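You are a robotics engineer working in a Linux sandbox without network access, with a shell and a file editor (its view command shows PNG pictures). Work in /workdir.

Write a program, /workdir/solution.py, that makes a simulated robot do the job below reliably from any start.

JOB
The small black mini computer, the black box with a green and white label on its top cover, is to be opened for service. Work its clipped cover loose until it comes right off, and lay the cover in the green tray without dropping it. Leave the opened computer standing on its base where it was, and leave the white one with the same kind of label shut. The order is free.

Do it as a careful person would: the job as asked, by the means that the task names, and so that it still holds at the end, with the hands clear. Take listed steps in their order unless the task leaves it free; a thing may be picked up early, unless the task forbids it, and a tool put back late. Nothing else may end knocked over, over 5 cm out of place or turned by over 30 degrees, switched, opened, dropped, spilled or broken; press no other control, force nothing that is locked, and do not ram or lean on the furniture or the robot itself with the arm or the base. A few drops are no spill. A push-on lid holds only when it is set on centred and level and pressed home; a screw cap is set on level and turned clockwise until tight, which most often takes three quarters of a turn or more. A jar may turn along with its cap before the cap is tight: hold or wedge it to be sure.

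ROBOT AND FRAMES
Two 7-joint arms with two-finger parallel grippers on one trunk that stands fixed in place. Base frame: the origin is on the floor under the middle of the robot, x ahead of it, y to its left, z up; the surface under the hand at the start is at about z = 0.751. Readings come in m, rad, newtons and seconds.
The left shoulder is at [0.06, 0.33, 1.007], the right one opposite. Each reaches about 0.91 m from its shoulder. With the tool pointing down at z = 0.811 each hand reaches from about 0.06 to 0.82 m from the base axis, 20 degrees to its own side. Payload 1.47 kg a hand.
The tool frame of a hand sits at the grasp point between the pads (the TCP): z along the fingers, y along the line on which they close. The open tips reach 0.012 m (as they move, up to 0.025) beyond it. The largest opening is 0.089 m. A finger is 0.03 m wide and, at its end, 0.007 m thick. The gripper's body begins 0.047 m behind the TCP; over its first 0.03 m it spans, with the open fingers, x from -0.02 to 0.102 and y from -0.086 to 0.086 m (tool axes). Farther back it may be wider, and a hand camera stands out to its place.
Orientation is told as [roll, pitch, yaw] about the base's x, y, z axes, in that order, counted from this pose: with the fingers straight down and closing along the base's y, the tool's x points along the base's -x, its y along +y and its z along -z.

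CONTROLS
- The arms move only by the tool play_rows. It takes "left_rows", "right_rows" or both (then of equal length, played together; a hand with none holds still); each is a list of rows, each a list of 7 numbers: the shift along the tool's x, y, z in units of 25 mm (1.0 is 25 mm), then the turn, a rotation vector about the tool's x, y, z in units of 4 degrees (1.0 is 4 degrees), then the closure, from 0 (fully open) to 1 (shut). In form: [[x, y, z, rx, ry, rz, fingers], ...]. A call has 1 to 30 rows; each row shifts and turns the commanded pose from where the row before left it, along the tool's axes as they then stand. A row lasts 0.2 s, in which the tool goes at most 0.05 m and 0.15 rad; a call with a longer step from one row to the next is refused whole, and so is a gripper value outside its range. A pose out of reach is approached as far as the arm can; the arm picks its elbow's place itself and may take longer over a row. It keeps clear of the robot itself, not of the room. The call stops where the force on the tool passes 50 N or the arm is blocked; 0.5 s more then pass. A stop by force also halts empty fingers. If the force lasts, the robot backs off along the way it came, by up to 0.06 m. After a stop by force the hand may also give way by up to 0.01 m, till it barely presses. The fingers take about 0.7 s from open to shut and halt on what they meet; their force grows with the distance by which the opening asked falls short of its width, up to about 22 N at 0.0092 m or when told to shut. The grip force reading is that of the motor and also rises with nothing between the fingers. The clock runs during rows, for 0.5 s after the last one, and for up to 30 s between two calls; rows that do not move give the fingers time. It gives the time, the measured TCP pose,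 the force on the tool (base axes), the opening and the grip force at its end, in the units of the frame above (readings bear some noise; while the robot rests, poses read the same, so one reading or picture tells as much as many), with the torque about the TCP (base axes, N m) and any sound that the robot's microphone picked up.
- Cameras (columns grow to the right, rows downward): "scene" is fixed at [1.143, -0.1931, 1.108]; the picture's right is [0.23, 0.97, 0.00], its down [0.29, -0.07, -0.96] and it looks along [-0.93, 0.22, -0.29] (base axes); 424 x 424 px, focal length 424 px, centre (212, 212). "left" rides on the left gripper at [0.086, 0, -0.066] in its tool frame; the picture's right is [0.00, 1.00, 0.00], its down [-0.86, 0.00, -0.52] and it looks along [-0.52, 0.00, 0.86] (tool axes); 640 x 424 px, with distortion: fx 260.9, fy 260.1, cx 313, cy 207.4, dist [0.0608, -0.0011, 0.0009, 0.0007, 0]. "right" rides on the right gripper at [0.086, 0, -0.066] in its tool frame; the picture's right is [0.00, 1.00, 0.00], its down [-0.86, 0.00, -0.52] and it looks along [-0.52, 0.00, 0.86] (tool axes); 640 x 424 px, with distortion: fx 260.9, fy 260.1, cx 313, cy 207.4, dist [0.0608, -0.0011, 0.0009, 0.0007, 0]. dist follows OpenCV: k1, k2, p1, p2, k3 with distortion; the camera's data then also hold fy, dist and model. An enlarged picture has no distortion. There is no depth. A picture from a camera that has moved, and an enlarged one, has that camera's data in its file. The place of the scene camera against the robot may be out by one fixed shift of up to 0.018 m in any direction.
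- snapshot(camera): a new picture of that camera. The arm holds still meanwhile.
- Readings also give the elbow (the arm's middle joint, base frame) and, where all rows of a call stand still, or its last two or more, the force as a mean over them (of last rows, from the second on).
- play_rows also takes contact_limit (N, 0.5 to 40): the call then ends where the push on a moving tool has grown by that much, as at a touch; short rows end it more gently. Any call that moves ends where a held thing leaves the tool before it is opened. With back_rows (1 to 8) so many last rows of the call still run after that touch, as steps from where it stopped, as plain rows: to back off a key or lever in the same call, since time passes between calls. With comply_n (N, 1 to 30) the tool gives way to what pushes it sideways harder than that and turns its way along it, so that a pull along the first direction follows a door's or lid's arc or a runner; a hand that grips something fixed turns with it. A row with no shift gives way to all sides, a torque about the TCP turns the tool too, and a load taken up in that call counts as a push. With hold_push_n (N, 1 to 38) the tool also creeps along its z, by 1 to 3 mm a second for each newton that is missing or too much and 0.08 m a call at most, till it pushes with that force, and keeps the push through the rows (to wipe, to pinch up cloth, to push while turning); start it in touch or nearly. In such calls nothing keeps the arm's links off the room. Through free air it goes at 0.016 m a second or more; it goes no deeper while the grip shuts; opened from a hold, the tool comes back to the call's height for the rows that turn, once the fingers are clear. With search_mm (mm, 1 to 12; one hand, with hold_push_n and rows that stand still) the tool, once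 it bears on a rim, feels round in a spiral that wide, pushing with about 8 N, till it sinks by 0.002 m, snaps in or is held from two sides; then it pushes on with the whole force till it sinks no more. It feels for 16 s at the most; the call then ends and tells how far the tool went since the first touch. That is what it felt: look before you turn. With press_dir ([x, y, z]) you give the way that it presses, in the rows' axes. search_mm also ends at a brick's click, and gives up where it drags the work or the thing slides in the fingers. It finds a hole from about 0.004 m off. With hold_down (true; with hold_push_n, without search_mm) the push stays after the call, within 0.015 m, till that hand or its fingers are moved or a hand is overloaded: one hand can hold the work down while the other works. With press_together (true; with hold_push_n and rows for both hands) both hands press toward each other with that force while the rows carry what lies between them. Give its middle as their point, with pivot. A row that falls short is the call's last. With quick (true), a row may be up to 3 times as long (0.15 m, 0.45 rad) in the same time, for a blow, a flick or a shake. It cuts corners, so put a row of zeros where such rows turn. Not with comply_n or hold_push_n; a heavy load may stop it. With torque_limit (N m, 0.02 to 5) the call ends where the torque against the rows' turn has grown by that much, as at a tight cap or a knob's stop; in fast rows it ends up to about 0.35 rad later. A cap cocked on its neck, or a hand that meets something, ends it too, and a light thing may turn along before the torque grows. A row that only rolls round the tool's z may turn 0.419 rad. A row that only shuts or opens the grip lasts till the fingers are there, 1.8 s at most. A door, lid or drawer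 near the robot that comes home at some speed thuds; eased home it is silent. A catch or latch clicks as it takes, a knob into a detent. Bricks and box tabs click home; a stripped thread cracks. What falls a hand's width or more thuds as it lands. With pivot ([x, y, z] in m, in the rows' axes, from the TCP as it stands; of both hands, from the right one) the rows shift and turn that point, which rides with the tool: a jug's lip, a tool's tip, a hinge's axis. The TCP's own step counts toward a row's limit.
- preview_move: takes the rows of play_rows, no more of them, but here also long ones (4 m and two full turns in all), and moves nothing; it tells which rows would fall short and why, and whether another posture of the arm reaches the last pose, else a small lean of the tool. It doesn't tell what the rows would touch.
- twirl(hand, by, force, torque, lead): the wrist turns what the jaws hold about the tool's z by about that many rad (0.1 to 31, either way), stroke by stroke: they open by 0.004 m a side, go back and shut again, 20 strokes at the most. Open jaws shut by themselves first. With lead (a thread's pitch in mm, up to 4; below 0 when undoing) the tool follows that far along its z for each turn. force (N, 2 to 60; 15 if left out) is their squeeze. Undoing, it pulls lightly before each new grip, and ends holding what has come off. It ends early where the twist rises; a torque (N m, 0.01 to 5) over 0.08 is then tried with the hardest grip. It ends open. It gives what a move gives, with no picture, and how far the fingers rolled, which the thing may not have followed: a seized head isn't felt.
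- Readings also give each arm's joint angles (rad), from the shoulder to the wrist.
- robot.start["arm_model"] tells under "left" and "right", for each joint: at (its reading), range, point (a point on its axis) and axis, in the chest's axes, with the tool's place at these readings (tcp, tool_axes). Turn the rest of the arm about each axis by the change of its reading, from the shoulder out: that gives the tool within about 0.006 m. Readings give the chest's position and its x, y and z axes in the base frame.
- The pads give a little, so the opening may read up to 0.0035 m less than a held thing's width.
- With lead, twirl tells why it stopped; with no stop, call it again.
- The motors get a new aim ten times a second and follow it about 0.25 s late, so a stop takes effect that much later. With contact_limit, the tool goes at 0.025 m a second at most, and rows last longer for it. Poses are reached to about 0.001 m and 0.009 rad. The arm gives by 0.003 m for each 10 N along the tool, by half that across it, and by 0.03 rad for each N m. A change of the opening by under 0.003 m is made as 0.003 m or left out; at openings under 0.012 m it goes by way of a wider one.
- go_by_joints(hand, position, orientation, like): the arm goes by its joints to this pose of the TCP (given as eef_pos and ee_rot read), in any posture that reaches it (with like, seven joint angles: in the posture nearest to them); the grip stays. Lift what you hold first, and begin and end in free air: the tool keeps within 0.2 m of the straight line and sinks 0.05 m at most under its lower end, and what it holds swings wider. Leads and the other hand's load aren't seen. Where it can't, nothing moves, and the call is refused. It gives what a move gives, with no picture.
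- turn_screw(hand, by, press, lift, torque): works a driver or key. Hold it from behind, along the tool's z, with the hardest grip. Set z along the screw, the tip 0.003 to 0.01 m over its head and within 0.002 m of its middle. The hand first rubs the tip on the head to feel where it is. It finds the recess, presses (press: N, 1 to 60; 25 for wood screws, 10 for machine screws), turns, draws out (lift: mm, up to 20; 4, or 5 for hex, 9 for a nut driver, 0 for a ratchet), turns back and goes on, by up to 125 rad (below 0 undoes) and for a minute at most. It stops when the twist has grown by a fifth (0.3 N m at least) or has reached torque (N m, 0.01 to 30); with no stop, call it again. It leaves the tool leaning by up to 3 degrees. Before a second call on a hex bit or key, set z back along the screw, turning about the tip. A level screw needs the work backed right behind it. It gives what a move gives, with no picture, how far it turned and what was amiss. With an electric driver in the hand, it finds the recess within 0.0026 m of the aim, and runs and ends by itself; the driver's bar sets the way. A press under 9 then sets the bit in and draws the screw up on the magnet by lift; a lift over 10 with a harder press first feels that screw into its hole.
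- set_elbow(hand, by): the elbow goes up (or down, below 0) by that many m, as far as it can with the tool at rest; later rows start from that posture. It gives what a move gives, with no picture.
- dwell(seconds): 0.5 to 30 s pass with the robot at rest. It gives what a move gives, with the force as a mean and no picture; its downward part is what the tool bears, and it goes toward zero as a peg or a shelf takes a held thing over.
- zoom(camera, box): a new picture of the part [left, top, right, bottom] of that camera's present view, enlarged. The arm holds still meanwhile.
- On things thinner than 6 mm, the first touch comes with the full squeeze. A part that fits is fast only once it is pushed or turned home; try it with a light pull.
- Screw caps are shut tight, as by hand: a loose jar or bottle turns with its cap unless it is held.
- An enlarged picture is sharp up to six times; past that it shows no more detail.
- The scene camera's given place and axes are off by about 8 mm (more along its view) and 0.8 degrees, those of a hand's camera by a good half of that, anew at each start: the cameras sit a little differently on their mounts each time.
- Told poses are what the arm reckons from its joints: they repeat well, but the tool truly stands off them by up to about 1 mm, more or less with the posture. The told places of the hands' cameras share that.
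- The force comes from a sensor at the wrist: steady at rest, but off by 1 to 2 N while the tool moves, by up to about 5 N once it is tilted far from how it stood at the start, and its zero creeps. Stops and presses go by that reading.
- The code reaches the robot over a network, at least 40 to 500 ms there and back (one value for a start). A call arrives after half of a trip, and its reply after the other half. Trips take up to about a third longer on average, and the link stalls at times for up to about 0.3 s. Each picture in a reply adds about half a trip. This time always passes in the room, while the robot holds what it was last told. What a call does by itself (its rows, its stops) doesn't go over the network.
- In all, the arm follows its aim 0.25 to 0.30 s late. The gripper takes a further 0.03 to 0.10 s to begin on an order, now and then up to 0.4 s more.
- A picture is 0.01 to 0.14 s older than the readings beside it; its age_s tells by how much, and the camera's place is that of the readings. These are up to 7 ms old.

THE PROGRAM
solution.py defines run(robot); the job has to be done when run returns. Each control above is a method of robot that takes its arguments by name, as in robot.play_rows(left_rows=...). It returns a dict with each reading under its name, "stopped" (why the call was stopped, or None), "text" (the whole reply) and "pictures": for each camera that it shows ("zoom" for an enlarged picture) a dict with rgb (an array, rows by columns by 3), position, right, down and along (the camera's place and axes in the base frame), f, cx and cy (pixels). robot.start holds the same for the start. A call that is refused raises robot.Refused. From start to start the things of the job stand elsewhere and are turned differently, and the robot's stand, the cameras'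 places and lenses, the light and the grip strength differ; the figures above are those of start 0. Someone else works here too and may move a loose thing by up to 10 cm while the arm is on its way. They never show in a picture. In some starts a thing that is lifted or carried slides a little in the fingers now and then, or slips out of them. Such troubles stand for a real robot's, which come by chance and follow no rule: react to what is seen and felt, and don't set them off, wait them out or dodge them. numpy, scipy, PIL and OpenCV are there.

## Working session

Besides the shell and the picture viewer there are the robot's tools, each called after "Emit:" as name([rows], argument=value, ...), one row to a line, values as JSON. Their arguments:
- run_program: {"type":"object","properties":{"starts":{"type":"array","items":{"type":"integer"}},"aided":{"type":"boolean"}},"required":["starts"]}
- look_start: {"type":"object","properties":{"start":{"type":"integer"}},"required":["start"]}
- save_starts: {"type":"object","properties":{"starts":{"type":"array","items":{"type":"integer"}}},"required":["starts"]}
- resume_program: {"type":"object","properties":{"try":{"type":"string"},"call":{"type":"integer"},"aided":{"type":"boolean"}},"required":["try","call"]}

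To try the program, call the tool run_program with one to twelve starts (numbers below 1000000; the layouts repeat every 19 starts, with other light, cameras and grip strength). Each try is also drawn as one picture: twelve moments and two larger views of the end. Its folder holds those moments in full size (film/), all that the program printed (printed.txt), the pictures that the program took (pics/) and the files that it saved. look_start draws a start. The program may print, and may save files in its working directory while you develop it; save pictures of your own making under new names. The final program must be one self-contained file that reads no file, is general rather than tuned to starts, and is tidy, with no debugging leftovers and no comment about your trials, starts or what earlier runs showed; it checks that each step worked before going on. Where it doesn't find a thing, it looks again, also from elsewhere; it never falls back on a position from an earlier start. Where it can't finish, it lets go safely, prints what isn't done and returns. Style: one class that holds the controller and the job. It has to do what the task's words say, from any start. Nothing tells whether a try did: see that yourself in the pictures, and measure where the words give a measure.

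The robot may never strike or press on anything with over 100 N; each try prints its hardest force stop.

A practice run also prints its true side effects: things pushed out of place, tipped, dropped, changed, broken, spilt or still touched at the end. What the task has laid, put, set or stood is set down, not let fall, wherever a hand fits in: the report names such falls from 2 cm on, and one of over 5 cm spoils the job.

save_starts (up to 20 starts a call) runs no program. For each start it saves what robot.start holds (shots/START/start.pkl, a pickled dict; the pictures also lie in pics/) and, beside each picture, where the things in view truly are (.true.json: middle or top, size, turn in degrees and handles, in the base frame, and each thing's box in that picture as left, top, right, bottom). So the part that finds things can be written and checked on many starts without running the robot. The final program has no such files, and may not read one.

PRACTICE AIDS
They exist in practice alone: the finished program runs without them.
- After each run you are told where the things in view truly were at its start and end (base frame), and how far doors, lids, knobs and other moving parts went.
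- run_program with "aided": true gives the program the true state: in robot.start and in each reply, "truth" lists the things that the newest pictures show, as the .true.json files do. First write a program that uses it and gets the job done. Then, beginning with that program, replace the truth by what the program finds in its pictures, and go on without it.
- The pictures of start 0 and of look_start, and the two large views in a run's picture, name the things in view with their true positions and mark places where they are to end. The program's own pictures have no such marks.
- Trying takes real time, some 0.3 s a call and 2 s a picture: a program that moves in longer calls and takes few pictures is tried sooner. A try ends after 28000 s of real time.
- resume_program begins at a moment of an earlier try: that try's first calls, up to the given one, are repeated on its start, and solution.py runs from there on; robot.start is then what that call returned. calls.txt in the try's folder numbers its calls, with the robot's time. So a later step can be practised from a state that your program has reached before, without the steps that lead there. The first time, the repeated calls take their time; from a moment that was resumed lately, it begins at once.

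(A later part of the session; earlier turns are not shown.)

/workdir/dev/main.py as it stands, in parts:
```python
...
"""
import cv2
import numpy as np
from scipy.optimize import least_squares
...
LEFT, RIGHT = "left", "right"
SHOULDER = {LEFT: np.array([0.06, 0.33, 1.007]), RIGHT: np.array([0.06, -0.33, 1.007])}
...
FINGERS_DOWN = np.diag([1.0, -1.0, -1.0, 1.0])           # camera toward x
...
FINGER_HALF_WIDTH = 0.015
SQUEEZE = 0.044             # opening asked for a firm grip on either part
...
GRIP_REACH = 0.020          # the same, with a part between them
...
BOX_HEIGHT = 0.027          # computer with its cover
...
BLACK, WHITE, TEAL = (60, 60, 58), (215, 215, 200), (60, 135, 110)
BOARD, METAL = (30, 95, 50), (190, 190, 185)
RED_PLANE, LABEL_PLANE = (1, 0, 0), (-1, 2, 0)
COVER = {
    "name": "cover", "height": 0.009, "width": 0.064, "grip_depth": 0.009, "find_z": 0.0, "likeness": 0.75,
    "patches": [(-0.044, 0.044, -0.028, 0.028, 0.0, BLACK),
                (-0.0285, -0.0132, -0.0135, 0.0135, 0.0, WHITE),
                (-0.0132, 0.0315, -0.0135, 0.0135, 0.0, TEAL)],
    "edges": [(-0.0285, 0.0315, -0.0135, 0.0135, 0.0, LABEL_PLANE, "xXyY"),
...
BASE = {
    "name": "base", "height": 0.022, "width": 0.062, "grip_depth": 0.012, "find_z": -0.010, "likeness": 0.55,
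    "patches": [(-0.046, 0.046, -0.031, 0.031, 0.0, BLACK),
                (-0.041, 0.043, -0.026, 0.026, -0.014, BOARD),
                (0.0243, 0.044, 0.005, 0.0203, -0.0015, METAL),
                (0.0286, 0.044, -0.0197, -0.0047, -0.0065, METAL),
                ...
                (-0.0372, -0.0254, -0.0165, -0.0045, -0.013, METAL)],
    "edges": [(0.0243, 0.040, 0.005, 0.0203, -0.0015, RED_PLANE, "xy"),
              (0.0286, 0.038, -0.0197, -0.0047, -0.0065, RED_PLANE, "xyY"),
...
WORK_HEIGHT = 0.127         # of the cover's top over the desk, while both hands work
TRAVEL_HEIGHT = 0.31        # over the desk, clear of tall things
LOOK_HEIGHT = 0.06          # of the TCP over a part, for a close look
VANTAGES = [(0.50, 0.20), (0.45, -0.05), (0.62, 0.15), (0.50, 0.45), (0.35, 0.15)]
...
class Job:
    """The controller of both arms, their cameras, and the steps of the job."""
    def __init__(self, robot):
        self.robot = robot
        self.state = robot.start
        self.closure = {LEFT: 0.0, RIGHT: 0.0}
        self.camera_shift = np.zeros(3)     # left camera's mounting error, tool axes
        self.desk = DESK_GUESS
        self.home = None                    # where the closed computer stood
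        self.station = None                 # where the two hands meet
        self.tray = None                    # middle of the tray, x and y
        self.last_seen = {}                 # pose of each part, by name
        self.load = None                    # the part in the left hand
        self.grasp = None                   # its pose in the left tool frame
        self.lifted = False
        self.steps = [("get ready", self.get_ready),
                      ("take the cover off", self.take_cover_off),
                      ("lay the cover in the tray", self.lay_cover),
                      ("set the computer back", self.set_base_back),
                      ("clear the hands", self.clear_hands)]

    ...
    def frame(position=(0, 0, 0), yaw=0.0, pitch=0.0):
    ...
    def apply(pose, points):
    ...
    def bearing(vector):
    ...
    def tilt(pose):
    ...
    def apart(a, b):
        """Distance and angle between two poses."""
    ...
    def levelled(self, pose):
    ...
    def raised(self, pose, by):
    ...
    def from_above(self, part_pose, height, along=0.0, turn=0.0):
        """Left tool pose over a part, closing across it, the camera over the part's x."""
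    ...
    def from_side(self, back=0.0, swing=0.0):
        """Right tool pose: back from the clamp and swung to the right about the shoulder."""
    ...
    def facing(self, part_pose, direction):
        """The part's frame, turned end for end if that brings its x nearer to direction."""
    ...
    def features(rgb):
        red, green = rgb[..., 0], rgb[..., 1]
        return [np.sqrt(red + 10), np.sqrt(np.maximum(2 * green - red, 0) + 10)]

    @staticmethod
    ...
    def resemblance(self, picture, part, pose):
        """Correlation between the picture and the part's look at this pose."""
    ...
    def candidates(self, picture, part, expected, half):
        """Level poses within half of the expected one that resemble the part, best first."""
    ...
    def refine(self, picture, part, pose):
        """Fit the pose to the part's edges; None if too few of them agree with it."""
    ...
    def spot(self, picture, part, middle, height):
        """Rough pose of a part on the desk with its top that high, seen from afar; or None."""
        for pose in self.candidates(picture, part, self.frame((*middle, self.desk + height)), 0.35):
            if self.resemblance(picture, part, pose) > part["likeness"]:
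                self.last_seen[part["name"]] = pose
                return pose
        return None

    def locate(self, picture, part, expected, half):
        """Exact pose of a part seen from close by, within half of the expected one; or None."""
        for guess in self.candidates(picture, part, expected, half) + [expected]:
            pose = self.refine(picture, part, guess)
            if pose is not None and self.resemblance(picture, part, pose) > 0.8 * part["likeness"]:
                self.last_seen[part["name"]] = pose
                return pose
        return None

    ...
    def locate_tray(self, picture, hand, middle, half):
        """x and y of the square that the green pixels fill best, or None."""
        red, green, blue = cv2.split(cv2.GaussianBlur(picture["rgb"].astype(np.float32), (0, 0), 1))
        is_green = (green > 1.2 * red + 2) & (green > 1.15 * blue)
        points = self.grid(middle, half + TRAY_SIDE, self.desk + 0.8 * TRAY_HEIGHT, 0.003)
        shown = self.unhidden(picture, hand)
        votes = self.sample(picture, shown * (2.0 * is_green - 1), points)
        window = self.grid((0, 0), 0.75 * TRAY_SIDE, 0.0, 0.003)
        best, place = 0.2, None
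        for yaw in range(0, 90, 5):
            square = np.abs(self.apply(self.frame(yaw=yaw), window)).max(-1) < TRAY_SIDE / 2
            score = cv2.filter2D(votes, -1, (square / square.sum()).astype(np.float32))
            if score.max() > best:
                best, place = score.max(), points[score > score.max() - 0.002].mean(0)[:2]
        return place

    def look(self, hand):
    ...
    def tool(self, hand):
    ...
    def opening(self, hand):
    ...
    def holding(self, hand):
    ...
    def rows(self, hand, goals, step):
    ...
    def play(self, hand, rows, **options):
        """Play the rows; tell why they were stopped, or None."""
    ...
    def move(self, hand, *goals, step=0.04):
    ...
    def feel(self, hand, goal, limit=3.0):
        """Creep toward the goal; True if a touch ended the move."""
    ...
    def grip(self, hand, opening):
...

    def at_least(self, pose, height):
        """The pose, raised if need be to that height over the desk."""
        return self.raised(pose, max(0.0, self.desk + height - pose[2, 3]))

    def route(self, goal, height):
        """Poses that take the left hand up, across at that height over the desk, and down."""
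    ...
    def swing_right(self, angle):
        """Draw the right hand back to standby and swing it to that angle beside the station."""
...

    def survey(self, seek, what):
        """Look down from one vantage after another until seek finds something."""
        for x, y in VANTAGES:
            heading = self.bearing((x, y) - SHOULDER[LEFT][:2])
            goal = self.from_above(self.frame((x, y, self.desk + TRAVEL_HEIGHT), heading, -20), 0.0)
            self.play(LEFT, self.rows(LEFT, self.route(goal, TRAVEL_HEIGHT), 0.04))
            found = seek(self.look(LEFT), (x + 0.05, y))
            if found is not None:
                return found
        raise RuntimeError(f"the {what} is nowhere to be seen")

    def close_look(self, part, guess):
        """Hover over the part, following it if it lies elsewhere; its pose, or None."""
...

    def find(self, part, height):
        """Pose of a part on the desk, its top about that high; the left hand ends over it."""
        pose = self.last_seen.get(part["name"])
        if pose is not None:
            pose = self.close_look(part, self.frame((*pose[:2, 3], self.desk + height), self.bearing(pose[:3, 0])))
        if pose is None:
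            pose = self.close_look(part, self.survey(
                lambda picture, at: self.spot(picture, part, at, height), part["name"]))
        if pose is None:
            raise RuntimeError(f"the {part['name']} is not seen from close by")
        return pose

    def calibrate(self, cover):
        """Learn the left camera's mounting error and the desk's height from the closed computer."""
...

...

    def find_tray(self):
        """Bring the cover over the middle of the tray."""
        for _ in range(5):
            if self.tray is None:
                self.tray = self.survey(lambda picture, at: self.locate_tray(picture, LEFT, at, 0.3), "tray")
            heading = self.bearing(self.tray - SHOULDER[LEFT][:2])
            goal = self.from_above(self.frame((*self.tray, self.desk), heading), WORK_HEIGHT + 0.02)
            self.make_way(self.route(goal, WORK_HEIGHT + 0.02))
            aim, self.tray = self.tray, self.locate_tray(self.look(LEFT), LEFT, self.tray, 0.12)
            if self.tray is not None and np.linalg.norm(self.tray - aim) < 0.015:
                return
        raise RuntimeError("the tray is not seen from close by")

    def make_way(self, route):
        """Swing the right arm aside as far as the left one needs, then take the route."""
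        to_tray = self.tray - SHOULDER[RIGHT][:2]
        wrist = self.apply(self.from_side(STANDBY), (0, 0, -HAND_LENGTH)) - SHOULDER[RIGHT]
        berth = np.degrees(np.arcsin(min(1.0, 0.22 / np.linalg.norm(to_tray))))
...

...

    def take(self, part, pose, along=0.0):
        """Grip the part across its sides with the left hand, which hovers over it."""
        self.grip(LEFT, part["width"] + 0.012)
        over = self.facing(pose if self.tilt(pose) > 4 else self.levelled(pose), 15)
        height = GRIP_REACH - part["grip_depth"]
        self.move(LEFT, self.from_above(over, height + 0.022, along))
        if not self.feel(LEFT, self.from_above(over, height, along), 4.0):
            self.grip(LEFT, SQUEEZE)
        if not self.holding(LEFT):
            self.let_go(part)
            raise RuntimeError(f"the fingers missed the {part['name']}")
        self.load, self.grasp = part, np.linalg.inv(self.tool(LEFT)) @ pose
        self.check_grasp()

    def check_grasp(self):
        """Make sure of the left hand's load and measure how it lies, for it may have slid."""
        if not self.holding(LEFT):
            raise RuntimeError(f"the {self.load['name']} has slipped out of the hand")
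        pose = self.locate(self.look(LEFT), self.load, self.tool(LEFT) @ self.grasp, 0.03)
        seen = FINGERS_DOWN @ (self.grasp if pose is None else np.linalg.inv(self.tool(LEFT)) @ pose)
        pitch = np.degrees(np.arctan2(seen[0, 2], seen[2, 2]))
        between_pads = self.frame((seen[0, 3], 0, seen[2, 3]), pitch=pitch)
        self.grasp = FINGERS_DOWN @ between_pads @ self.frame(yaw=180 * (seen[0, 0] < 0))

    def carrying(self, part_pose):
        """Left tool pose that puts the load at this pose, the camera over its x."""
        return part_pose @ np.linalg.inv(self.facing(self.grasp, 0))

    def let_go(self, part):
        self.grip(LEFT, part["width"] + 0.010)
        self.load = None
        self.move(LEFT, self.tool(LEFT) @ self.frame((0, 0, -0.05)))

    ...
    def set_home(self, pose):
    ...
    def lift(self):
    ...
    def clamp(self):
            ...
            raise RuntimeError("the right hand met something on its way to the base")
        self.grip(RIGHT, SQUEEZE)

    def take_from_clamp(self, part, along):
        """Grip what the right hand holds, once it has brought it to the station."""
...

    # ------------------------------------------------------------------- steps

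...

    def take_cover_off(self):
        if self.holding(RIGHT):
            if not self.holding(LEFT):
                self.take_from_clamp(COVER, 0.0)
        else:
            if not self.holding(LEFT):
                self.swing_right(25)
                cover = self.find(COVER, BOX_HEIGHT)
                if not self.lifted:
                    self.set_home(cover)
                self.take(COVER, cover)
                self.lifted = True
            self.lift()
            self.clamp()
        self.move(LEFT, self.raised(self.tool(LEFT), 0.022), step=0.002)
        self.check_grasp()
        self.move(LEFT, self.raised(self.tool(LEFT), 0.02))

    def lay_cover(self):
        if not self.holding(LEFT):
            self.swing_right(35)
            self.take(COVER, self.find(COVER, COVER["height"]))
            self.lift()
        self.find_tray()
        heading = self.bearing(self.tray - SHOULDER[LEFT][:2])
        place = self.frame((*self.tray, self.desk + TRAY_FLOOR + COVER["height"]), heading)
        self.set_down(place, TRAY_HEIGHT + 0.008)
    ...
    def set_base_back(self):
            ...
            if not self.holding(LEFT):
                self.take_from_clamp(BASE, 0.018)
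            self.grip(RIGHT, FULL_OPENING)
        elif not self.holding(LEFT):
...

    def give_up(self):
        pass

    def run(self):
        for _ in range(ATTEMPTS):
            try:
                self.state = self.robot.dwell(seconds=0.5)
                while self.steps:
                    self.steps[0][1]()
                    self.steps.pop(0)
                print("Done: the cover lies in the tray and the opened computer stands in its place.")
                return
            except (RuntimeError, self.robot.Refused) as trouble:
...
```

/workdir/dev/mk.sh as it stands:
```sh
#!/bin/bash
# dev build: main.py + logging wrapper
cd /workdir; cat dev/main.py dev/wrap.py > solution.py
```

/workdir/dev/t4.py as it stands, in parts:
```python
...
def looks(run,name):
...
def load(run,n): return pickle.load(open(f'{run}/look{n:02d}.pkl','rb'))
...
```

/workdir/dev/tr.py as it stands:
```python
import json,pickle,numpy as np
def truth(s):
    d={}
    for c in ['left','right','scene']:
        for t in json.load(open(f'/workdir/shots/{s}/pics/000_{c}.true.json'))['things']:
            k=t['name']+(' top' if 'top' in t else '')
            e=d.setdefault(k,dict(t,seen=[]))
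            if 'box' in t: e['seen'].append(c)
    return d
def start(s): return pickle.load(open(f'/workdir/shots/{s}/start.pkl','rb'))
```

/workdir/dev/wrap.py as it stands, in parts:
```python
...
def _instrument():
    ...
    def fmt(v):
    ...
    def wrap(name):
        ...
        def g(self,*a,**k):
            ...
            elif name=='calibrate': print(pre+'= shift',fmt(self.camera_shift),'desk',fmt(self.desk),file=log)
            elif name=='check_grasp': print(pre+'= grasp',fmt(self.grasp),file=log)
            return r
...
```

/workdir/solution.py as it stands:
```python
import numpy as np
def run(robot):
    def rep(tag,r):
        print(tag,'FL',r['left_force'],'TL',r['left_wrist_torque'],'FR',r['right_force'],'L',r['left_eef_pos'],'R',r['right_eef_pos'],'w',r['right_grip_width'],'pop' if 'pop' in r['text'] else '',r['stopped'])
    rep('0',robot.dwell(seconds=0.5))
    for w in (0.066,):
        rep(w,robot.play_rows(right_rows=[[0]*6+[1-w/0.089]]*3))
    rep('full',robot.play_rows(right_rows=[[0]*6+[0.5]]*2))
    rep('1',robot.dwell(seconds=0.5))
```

View /workdir/dev/v.png

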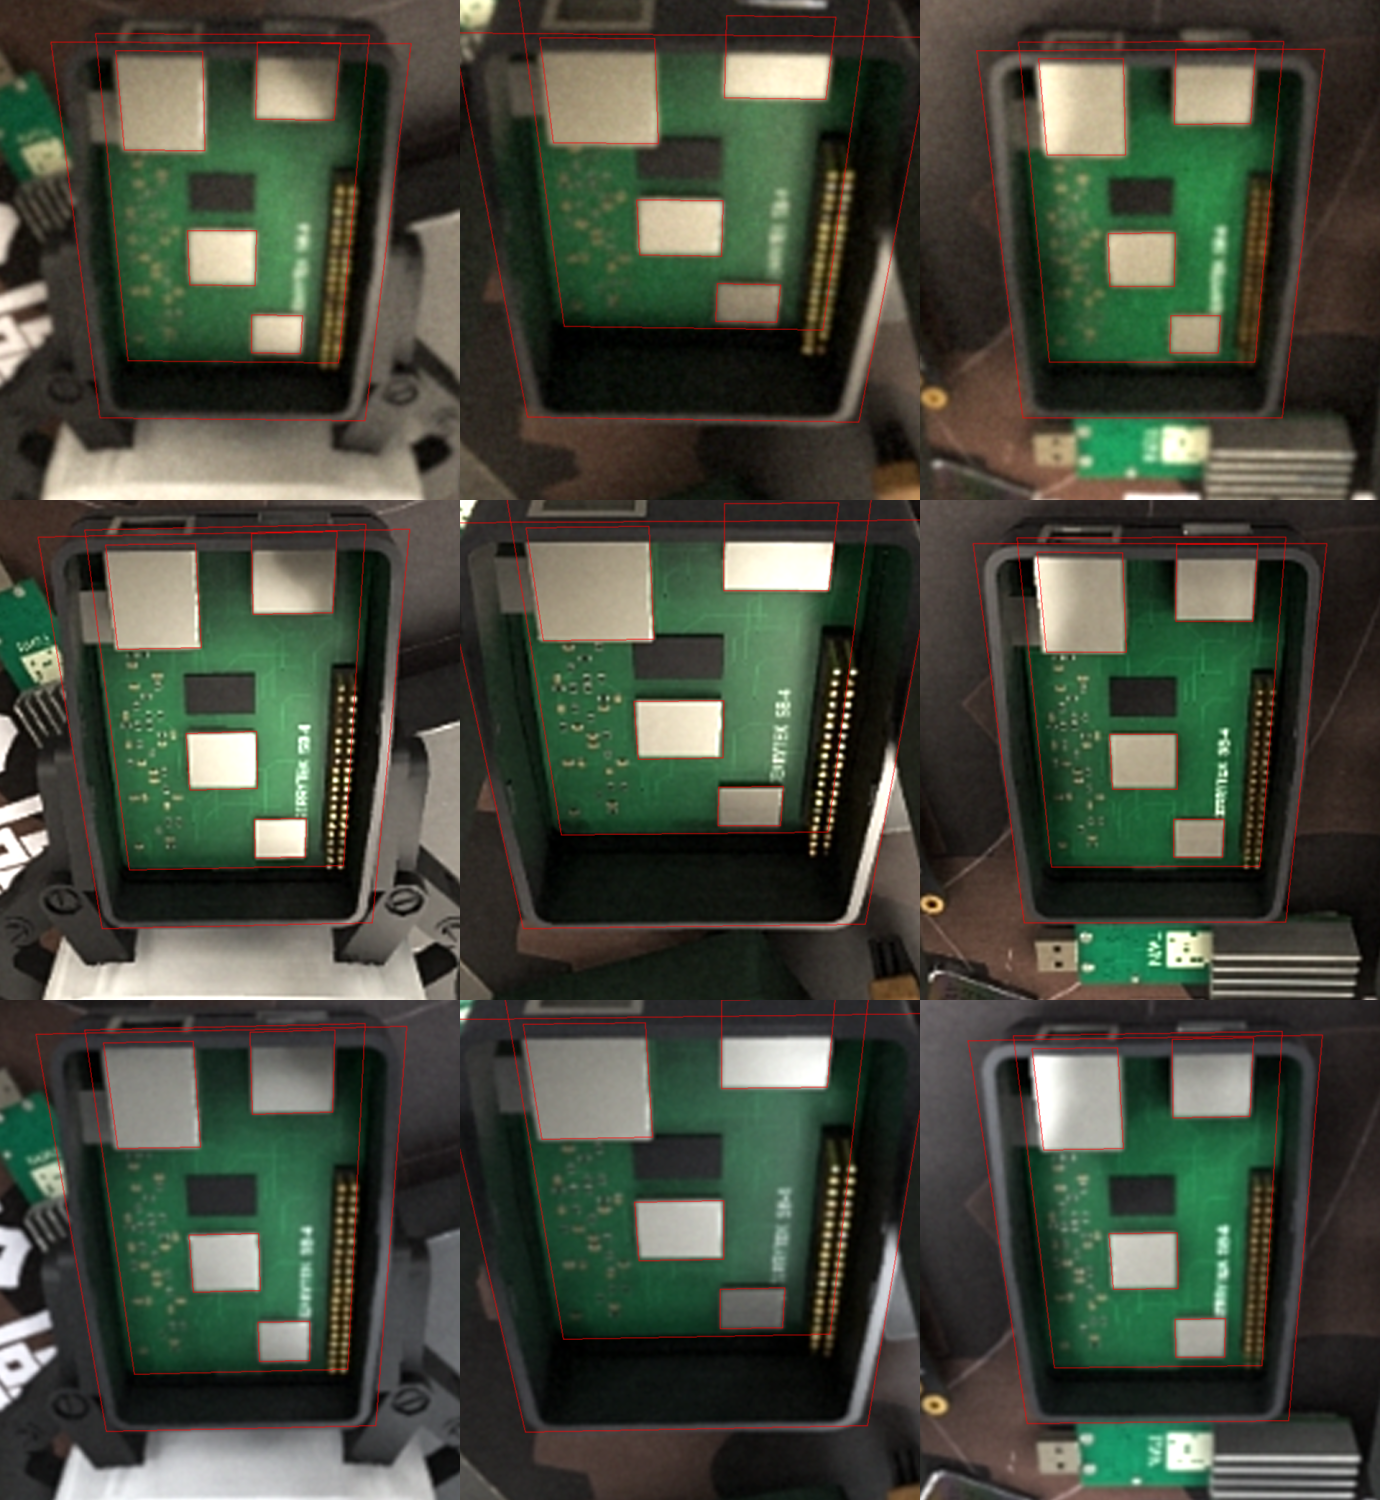

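```bash
cd /workdir; python3 - <<'E'
s=open('dev/main.py').read()
a=s.index('    "patches": [(-0.046, 0.046'); b=s.index('    "edges": [(0.0243')
s=s[:a]+'''    "patches": [(-0.046, 0.024, -0.031, 0.031, 0.0, BLACK),
                (-0.041, 0.034, -0.020, 0.026, -0.014, BOARD),
                (0.0035, 0.0135, -0.0052, 0.0098, -0.013, BLACK),
                (0.0243, 0.040, 0.005, 0.0203, -0.0015, METAL),
                (0.0286, 0.037, -0.0197, -0.0047, -0.0065, METAL),
                (-0.0158, -0.0008, -0.0052, 0.0098, -0.012, METAL),
                (-0.0372, -0.0254, -0.0165, -0.0045, -0.013, METAL)],
'''+s[b:]
s=s.replace('BOARD, METAL = (30, 95, 50), (190, 190, 185)','BOARD, METAL = (40, 105, 65), (190, 190, 185)')
open('dev/main.py','w').write(s)
E
cat > dev/t5.py <<'E'
import sys; sys.path.insert(0,'/workdir/dev')
from t4 import *
from multiprocessing import Pool
cv2.setNumThreads(1)
def feats(rgb):
    red,green=rgb[...,0],rgb[...,1]
    return [np.sqrt(red+10),np.sqrt(np.maximum(2*green-red,0)+10)]
def f2(rgb):
    red,green=np.sqrt(rgb[...,0]+10),np.sqrt(rgb[...,1]+10)
    return [red+green,4*(green-red)]
def f3(rgb):
    red,green=np.sqrt(rgb[...,0]+10),np.sqrt(rgb[...,1]+10)
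    return [red+green,6*(green-red)]
def job(a):
    run,name,n,e,fn=a
    m.Job.features=staticmethod(globals()[fn])
    p=load(run,n)[0]; out=[]
    for part in (m.COVER,m.BASE):
        t=j.refine(p,part,e) if part['name']==name else None
        if part['name']==name: out.append((name,'true',j.resemblance(p,part,t) if t is not None else -1))
        hit=False
        for c in j.candidates(p,part,e,0.2):
            q=j.refine(p,part,c)
            if part['name']==name and np.linalg.norm(c[:2,3]-e[:2,3])<0.015 and c[0,0]*e[0,0]+c[1,0]*e[1,0]>0.9:
                out.append((name,'cand',j.resemblance(p,part,c))); hit|=q is not None
            else:
                out.append((part['name'],'false',j.resemblance(p,part,c)))
                if q is not None and not(part['name']==name and np.linalg.norm(q[:3,3]-e[:3,3])<0.01): out.append((part['name'],'falsefit',j.resemblance(p,part,q)))
        if part['name']==name: out.append((name,'hit',float(hit)))
    return out
if __name__=='__main__':
    runs=sorted(glob.glob('runs/013_*'))+['runs/012_start0']
    for fn in sys.argv[1:]:
        A=[(run,name,n,e,fn) for run in runs for name in('cover','base') for n,e in looks(run,name)[:11]]
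        R=[x for o in Pool(8).map(job,A) for x in o]
        for name in('cover','base'):
            for k in('true','cand','hit','false','falsefit'):
                v=np.array([x[2] for x in R if x[:2]==(name,k)])
                if len(v): print(fn,name,k,len(v),np.percentile(v,[0,10,50,90,100]).round(2),'mean %.2f'%v.mean())
E
nproc; time python3 dev/t5.py feats f2 f3
```

```text
2
feats cover true 96 [-1.    0.76  0.83  0.91  0.91] mean 0.76
feats cover cand 95 [0.66 0.73 0.81 0.89 0.91] mean 0.81
feats cover hit 96 [0. 1. 1. 1. 1.] mean 0.98
feats cover false 443 [0.1  0.48 0.52 0.56 0.9 ] mean 0.52
feats cover falsefit 5 [0.39 0.39 0.53 0.76 0.91] mean 0.56
feats base true 40 [0.61 0.62 0.71 0.78 0.79] mean 0.70
feats base cand 40 [0.52 0.55 0.63 0.74 0.77] mean 0.64
feats base hit 40 [1. 1. 1. 1. 1.] mean 1.00
feats base false 87 [0.01 0.11 0.39 0.49 0.56] mean 0.35
f2 cover true 96 [-1.    0.78  0.84  0.89  0.91] mean 0.76
f2 cover cand 95 [0.7  0.74 0.81 0.87 0.89] mean 0.81
f2 cover hit 96 [0. 1. 1. 1. 1.] mean 0.98
f2 cover false 152 [0.27 0.44 0.46 0.53 0.87] mean 0.48
f2 cover falsefit 8 [0.48 0.49 0.51 0.66 0.88] mean 0.56
f2 base true 40 [0.59 0.59 0.68 0.77 0.78] mean 0.68
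f2 base cand 40 [0.44 0.49 0.6  0.75 0.76] mean 0.60
f2 base hit 40 [1. 1. 1. 1. 1.] mean 1.00
f3 cover true 96 [-1.    0.82  0.87  0.91  0.92] mean 0.79
f3 cover cand 95 [0.75 0.78 0.84 0.89 0.91] mean 0.84
f3 cover hit 96 [0. 1. 1. 1. 1.] mean 0.98
f3 cover false 264 [0.26 0.46 0.52 0.62 0.89] mean 0.52
f3 cover falsefit 12 [0.48 0.53 0.63 0.7  0.9 ] mean 0.63
f3 base true 40 [0.61 0.62 0.69 0.78 0.79] mean 0.70
f3 base cand 40 [0.46 0.49 0.6  0.76 0.77] mean 0.61
f3 base hit 40 [1. 1. 1. 1. 1.] mean 1.00
f3 base false 4 [0.01 0.15 0.47 0.49 0.5 ] mean 0.36
real	3m28.451s
user	6m47.464s
sys	0m5.509s
```

```bash
cd /workdir; cat > dev/t6.py <<'E'
import sys; sys.path.insert(0,'/workdir/dev')
from t4 import *
import t5
m.Job.features=staticmethod(t5.f3)
runs=sorted(glob.glob('runs/013_*'))+['runs/012_start0']
tiles=[]
for run in runs:
    for n,e in looks(run,'cover')[:11]:
        p=load(run,n)[0]; t=j.refine(p,m.COVER,e); msg=[]
        if t is None: msg.append('norefine')
        hit=False
        for c in j.candidates(p,m.COVER,e,0.2):
            q=j.refine(p,m.COVER,c)
            if q is not None:
                d=np.linalg.norm(q[:3,3]-e[:3,3])
                if d<0.02: hit=True
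                else: msg.append(f'false d={(q[:3,3]-e[:3,3]).round(3)} h{j.bearing(q[:3,0]):.0f} t{j.tilt(q):.0f} r={j.resemblance(p,m.COVER,q):.2f}')
        if not hit: msg.append('nohit'); tiles.append(p['rgb'])
        if msg: print(run,n,msg)
if tiles: cv2.imwrite('dev/v.png',np.hstack(tiles[:2])[:,:,::-1])
E
time python3 dev/t6.py
```

```text
runs/013_start101 12 ['false d=[ 0.03  -0.055  0.005] h20 t30 r=0.63']
runs/013_start102 3 ['norefine']
runs/013_start103 12 ['nohit']
runs/013_start104 12 ['false d=[ 0.033 -0.055  0.009] h31 t14 r=0.64']
runs/013_start105 12 ['false d=[ 0.033 -0.057  0.01 ] h24 t27 r=0.63']
runs/013_start107 12 ['false d=[ 0.043 -0.053  0.009] h46 t28 r=0.66']
runs/013_start108 3 ['norefine']
runs/013_start108 5 ['norefine']
runs/012_start0 5 ['norefine']
real	0m49.860s
user	0m49.247s
sys	0m0.760s
```

```bash
cd /workdir; python3 - <<'E'
s=open('dev/main.py').read()
def rep(a,b,cnt=1):
    global s
    assert s.count(a)>=1,a
    s=s.replace(a,b)
def between(a,b,new):
    global s
    i=s.index(a); k=s.index(b,i); s=s[:i]+new+s[k:]
rep('''        red, green = rgb[..., 0], rgb[..., 1]
        return [np.sqrt(red + 10), np.sqrt(np.maximum(2 * green - red, 0) + 10)]
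''','''        """Brightness and greenness; the latter counts for more, since glare changes it little."""
        red, green = np.sqrt(rgb[..., 0] + 10), np.sqrt(rgb[..., 1] + 10)
        return [red + green, 6 * (green - red)]
''')
rep('"likeness": 0.75','"likeness": 0.70'); rep('"likeness": 0.55','"likeness": 0.50'); rep('> 0.8 * part["likeness"]','> part["likeness"]')
rep('best, place = 0.2, None','best, place = 0.15, None')
rep('''    def at_least(self''','''    def squeeze(self, hand, part):
        """Close on the part in two stages, so that no finger knocks against it."""
        self.grip(hand, part["width"] + 0.004)
        self.grip(hand, SQUEEZE)

    def at_least(self''')
between('    def survey(self','    def close_look','''    def survey(self):
        """Pictures from one vantage after another, each with the place that it looks down on."""
        for x, y in VANTAGES:
            heading = self.bearing((x, y) - SHOULDER[LEFT][:2])
            goal = self.from_above(self.frame((x, y, self.desk + TRAVEL_HEIGHT), heading, -20), 0.0)
            self.play(LEFT, self.rows(LEFT, self.route(goal, TRAVEL_HEIGHT), 0.04))
            yield self.look(LEFT), (x + 0.05, y)

''')
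between('    def find(self, part','    def calibrate','''    def find(self, part, height):
        """Pose of a part on the desk, its top about that high; the left hand ends over it."""
        last = self.last_seen.get(part["name"])
        if last is not None:
            last = self.raised(self.levelled(last), self.desk + height - last[2, 3])
        for guess in chain([last], (self.spot(picture, part, at, height) for picture, at in self.survey())):
            pose = None if guess is None else self.close_look(part, guess)
            if pose is not None:
                return pose
        raise RuntimeError(f"the {part['name']} is nowhere to be seen")

''')
rep('import cv2\n','from itertools import chain\n\nimport cv2\n')
between('    def find_tray','    def make_way','''    def find_tray(self):
        """Measure the tray's place from close by, looking past the cover in the left hand."""
        for guess in chain([self.tray], (self.locate_tray(picture, LEFT, at, 0.3) for picture, at in self.survey())):
            for _ in range(3):
                if guess is None:
                    break
                self.tray = guess
                heading = self.bearing(self.tray - SHOULDER[LEFT][:2])
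                goal = self.from_above(self.frame((*self.tray, self.desk), heading), CARRY_HEIGHT, -0.05)
                self.make_way(self.route(goal, CARRY_HEIGHT))
                guess = self.locate_tray(self.look(LEFT), LEFT, self.tray, 0.12)
                if guess is not None and np.linalg.norm(guess - self.tray) < 0.025:
                    self.tray = guess
                    return
        raise RuntimeError("the tray is nowhere to be seen")

''')
rep('TRAVEL_HEIGHT = 0.31 ','CARRY_HEIGHT = 0.17         # of the left TCP over the desk, on the way to the tray\nTRAVEL_HEIGHT = 0.31 ')
between('    def take(self','    def carrying','''    def take(self, part, pose, along=0.0):
        """Grip the part across its sides with the left hand, which hovers over it."""
        self.grip(LEFT, part["width"] + 0.012)
        pose = pose if self.tilt(pose) > 4 else self.levelled(pose)
        over, height = self.facing(pose, 15), GRIP_REACH - part["grip_depth"]
        self.move(LEFT, self.from_above(over, height + 0.022, along))
        if not self.feel(LEFT, self.from_above(over, height, along), 4.0):
            self.squeeze(LEFT, part)
        if not self.holding(LEFT):
            self.let_go(part)
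            raise RuntimeError(f"the fingers missed the {part['name']}")
        self.load, self.grasp = part, self.in_fingers(pose)
        self.check_grasp()

    def in_fingers(self, pose):
        """A held part's pose in the left tool frame, centred and squared by the pads."""
        seen = FINGERS_DOWN @ np.linalg.inv(self.tool(LEFT)) @ pose
        pitch = np.degrees(np.arctan2(seen[0, 2], seen[2, 2]))
        squared = self.frame((seen[0, 3], 0, seen[2, 3]), pitch=pitch)
        return FINGERS_DOWN @ squared @ self.frame(yaw=180 * (seen[0, 0] < 0))

    def check_grasp(self):
        """Make sure of the left hand's load, and measure it anew if it has slid."""
        if not self.holding(LEFT):
            raise RuntimeError(f"the {self.load['name']} has slipped out of the hand")
        pose = self.locate(self.look(LEFT), self.load, self.tool(LEFT) @ self.grasp, 0.03)
        if pose is not None:
            distance, angle = self.apart(self.in_fingers(pose), self.grasp)
            if distance > 0.004 or angle > 3:
                self.grasp = self.in_fingers(pose)

''')
between('        self.grip(RIGHT, SQUEEZE)','    # ------------------------------------------------------------------- steps','''        self.squeeze(RIGHT, BASE)

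    def look_at_clamp(self, part):
        """Bring the right hand's load to the station; the part's pose there, or None."""
        expected = self.raised(self.station, part["height"] - BOX_HEIGHT if part is BASE else 0.0)
        goal = self.from_above(self.station, LOOK_HEIGHT)
        self.move(LEFT, *self.route(goal, WORK_HEIGHT + LOOK_HEIGHT))
        if self.apart(self.tool(RIGHT), self.from_side())[0] > 0.01:
            self.swing_right(0)
            self.move(RIGHT, self.from_side(), step=0.02)
        return self.locate(self.look(LEFT), part, expected, 0.04)

''')
between('    def take_cover_off','    def lay_cover','''    def take_cover_off(self):
        if not self.holding(RIGHT):
            if not self.holding(LEFT):
                self.swing_right(25)
                cover = self.find(COVER, BOX_HEIGHT)
                if self.grasp is None:
                    self.set_home(cover)
                self.take(COVER, cover)
            self.lift()
            self.clamp()
            if not self.holding(RIGHT):
                return      # no base under the cover: they have come apart already
        elif not self.holding(LEFT):
            cover = self.look_at_clamp(COVER)
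            if cover is None:
                if self.look_at_clamp(BASE) is None:
                    raise RuntimeError("the right hand's load is not recognised")
                return      # the cover is off already
            self.take(COVER, cover)
        self.move(LEFT, self.raised(self.tool(LEFT), 0.022), step=0.002)
        self.check_grasp()
        if not self.holding(RIGHT):
            raise RuntimeError("the base has slipped out of the right hand")
        self.move(LEFT, self.raised(self.tool(LEFT), 0.02))

''')
rep('        self.lifted = False\n','')
rep('''                self.take_from_clamp(BASE, 0.018)
''','''                base = self.look_at_clamp(BASE)
                if base is None:
                    raise RuntimeError("the base is not seen in the right hand")
                clamp = self.apply(np.linalg.inv(self.facing(base, 15)), self.tool(RIGHT)[:3, 3])
                self.take(BASE, base, clamp[0] + GRIP_REACH + FINGER_HALF_WIDTH + 0.005)
''')
between('    def give_up','    def run(self)','''    def give_up(self):
        """Set down whatever the hands hold, feeling for the desk, and draw them back."""
        for hand in (LEFT, RIGHT):
            try:
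                if self.holding(hand):
                    self.feel(hand, self.raised(self.tool(hand), self.desk - self.tool(hand)[2, 3]))
                    self.grip(hand, self.opening(hand) + 0.010)
                self.move(hand, self.at_least(self.tool(hand), TRAVEL_HEIGHT))
            except (RuntimeError, self.robot.Refused) as trouble:
                print(f"Trouble with the {hand} hand: {trouble}")

''')
open('dev/main.py','w').write(s)
w=open('dev/wrap.py').read()
w=w.replace(' survey ',' ').replace('take_from_clamp','look_at_clamp')
w=w.replace("elif name=='check_grasp': print(pre+'= grasp',fmt(self.grasp),file=log)","elif name=='check_grasp': print(pre+'= grasp',fmt(self.grasp),'seen',fmt(self.in_fingers(self.last_seen[self.load['name']])),file=log)")
open('dev/wrap.py','w').write(w)
E
python3 dev/t1.py $(seq 0 18) | cut -c1-140; dev/mk.sh
cat > dev/sum.sh <<'E'
#!/bin/bash
for d in "$@"; do f=$d/log.txt
echo "$(basename $d) $(grep -E '= shift' $f | sed 's/= shift//') tray $(grep 'locate_tray left' $f | tail -1 | sed 's/.*->//') pop:$(grep heard $f | awk '{print $2,$NF}' | tr '\n' ' ') none:$(grep -c 'locate .*None' $f) c:$(grep 'locate cover' $f | grep -v None | awk '{print $NF}' | sort | head -1) b:$(grep 'locate base' $f | grep -v None| awk '{print $NF}' | sort | head -1) swing:$(grep -A1 make_way $f | grep swing | awk '{print $NF}' | tr '\n' ' ')/$(grep -c swing_right $f) seen: $(grep '= grasp' $f | awk '{printf "%.0f/%.0f ", substr($9,2)*1000, $11*1000}')"
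grep '!!' $f | grep -E '^ ?!!' | cut -c1-200
done
E
chmod +x dev/sum.sh
```

```text
0 | left [9. 3. 0.] y0 t0 tray None | right [-9. -3.  0.] y0 t0 tray [-8.  4.] 1.4s
1 | left [2. 4. 0.] y0 t0 tray None | right None tray [ 0.478 -0.232] 1.5s
2 | left [4. 2. 0.] y0 t0 tray [-1. -1.] | right [4. 4. 0.] y0 t0 tray [ 5. -7.] 1.5s
3 | left [5. 3. 0.] y0 t0 tray [-2. -2.] | right [-5.  5.  0.] y0 t0 tray [-2.  6.] 1.4s
4 | left [5. 7. 0.] y0 t0 tray None | right [-5. -1.  0.] y0 t0 tray [-4.  1.] 1.4s
5 | left [-2.  6.  0.] y0 t0 tray None | right None tray [-10.  -2.] 1.5s
6 | left [-2.  6.  0.] y0 t0 tray [-12.  27.] | right [ 4. -2.  0.] y0 t0 tray [0. 5.] 1.5s
7 | left [10. -4.  0.] y0 t0 tray [2. 6.] | right [  0. -10.   0.] y0 t0 tray [ -1. -10.] 1.4s
8 | left [10.  0.  0.] y0 t0 tray None | right [ 2. -6.  0.] y0 t0 tray [-1. -3.] 1.4s
9 | left [-2.  4.  0.] y0 t0 tray [-20.  29.] | right [-2. 10.  0.] y0 t0 tray [-3.  2.] 1.4s
10 | left [-7.  3.  0.] y0 t0 tray [-14.  21.] | right [13.  3.  0.] y0 t0 tray [ 8. -5.] 1.4s
11 | left [ 6. -4.  0.] y0 t0 tray None | right [ 2. -2.  0.] y0 t0 tray [1. 0.] 1.4s
12 | left [6. 2. 0.] y0 t0 tray None | right None tray [-1. -3.] 1.4s
13 | left [ 5. -1.  0.] y0 t0 tray None | right None tray [-4.  2.] 1.4s
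14 | left [0. 2. 0.] y0 t0 tray None | right None tray [5. 8.] 1.4s
15 | left [5. 3. 0.] y0 t0 tray None | right [-3. -1.  0.] y0 t0 tray [ 0.412 -0.112] 1.4s
16 | left [-14.  10.   0.] y0 t0 tray None | right [6. 6. 0.] y0 t0 tray [6. 1.] 1.4s
17 | left [0. 0. 0.] y0 t0 tray [-2. 14.] | right None tray [-2. -5.] 1.5s
18 | left [10.  4.  0.] y0 t0 tray [13. 19.] | right [ 0. -2.  0.] y0 t0 tray [-1.  3.] 1.4s
```

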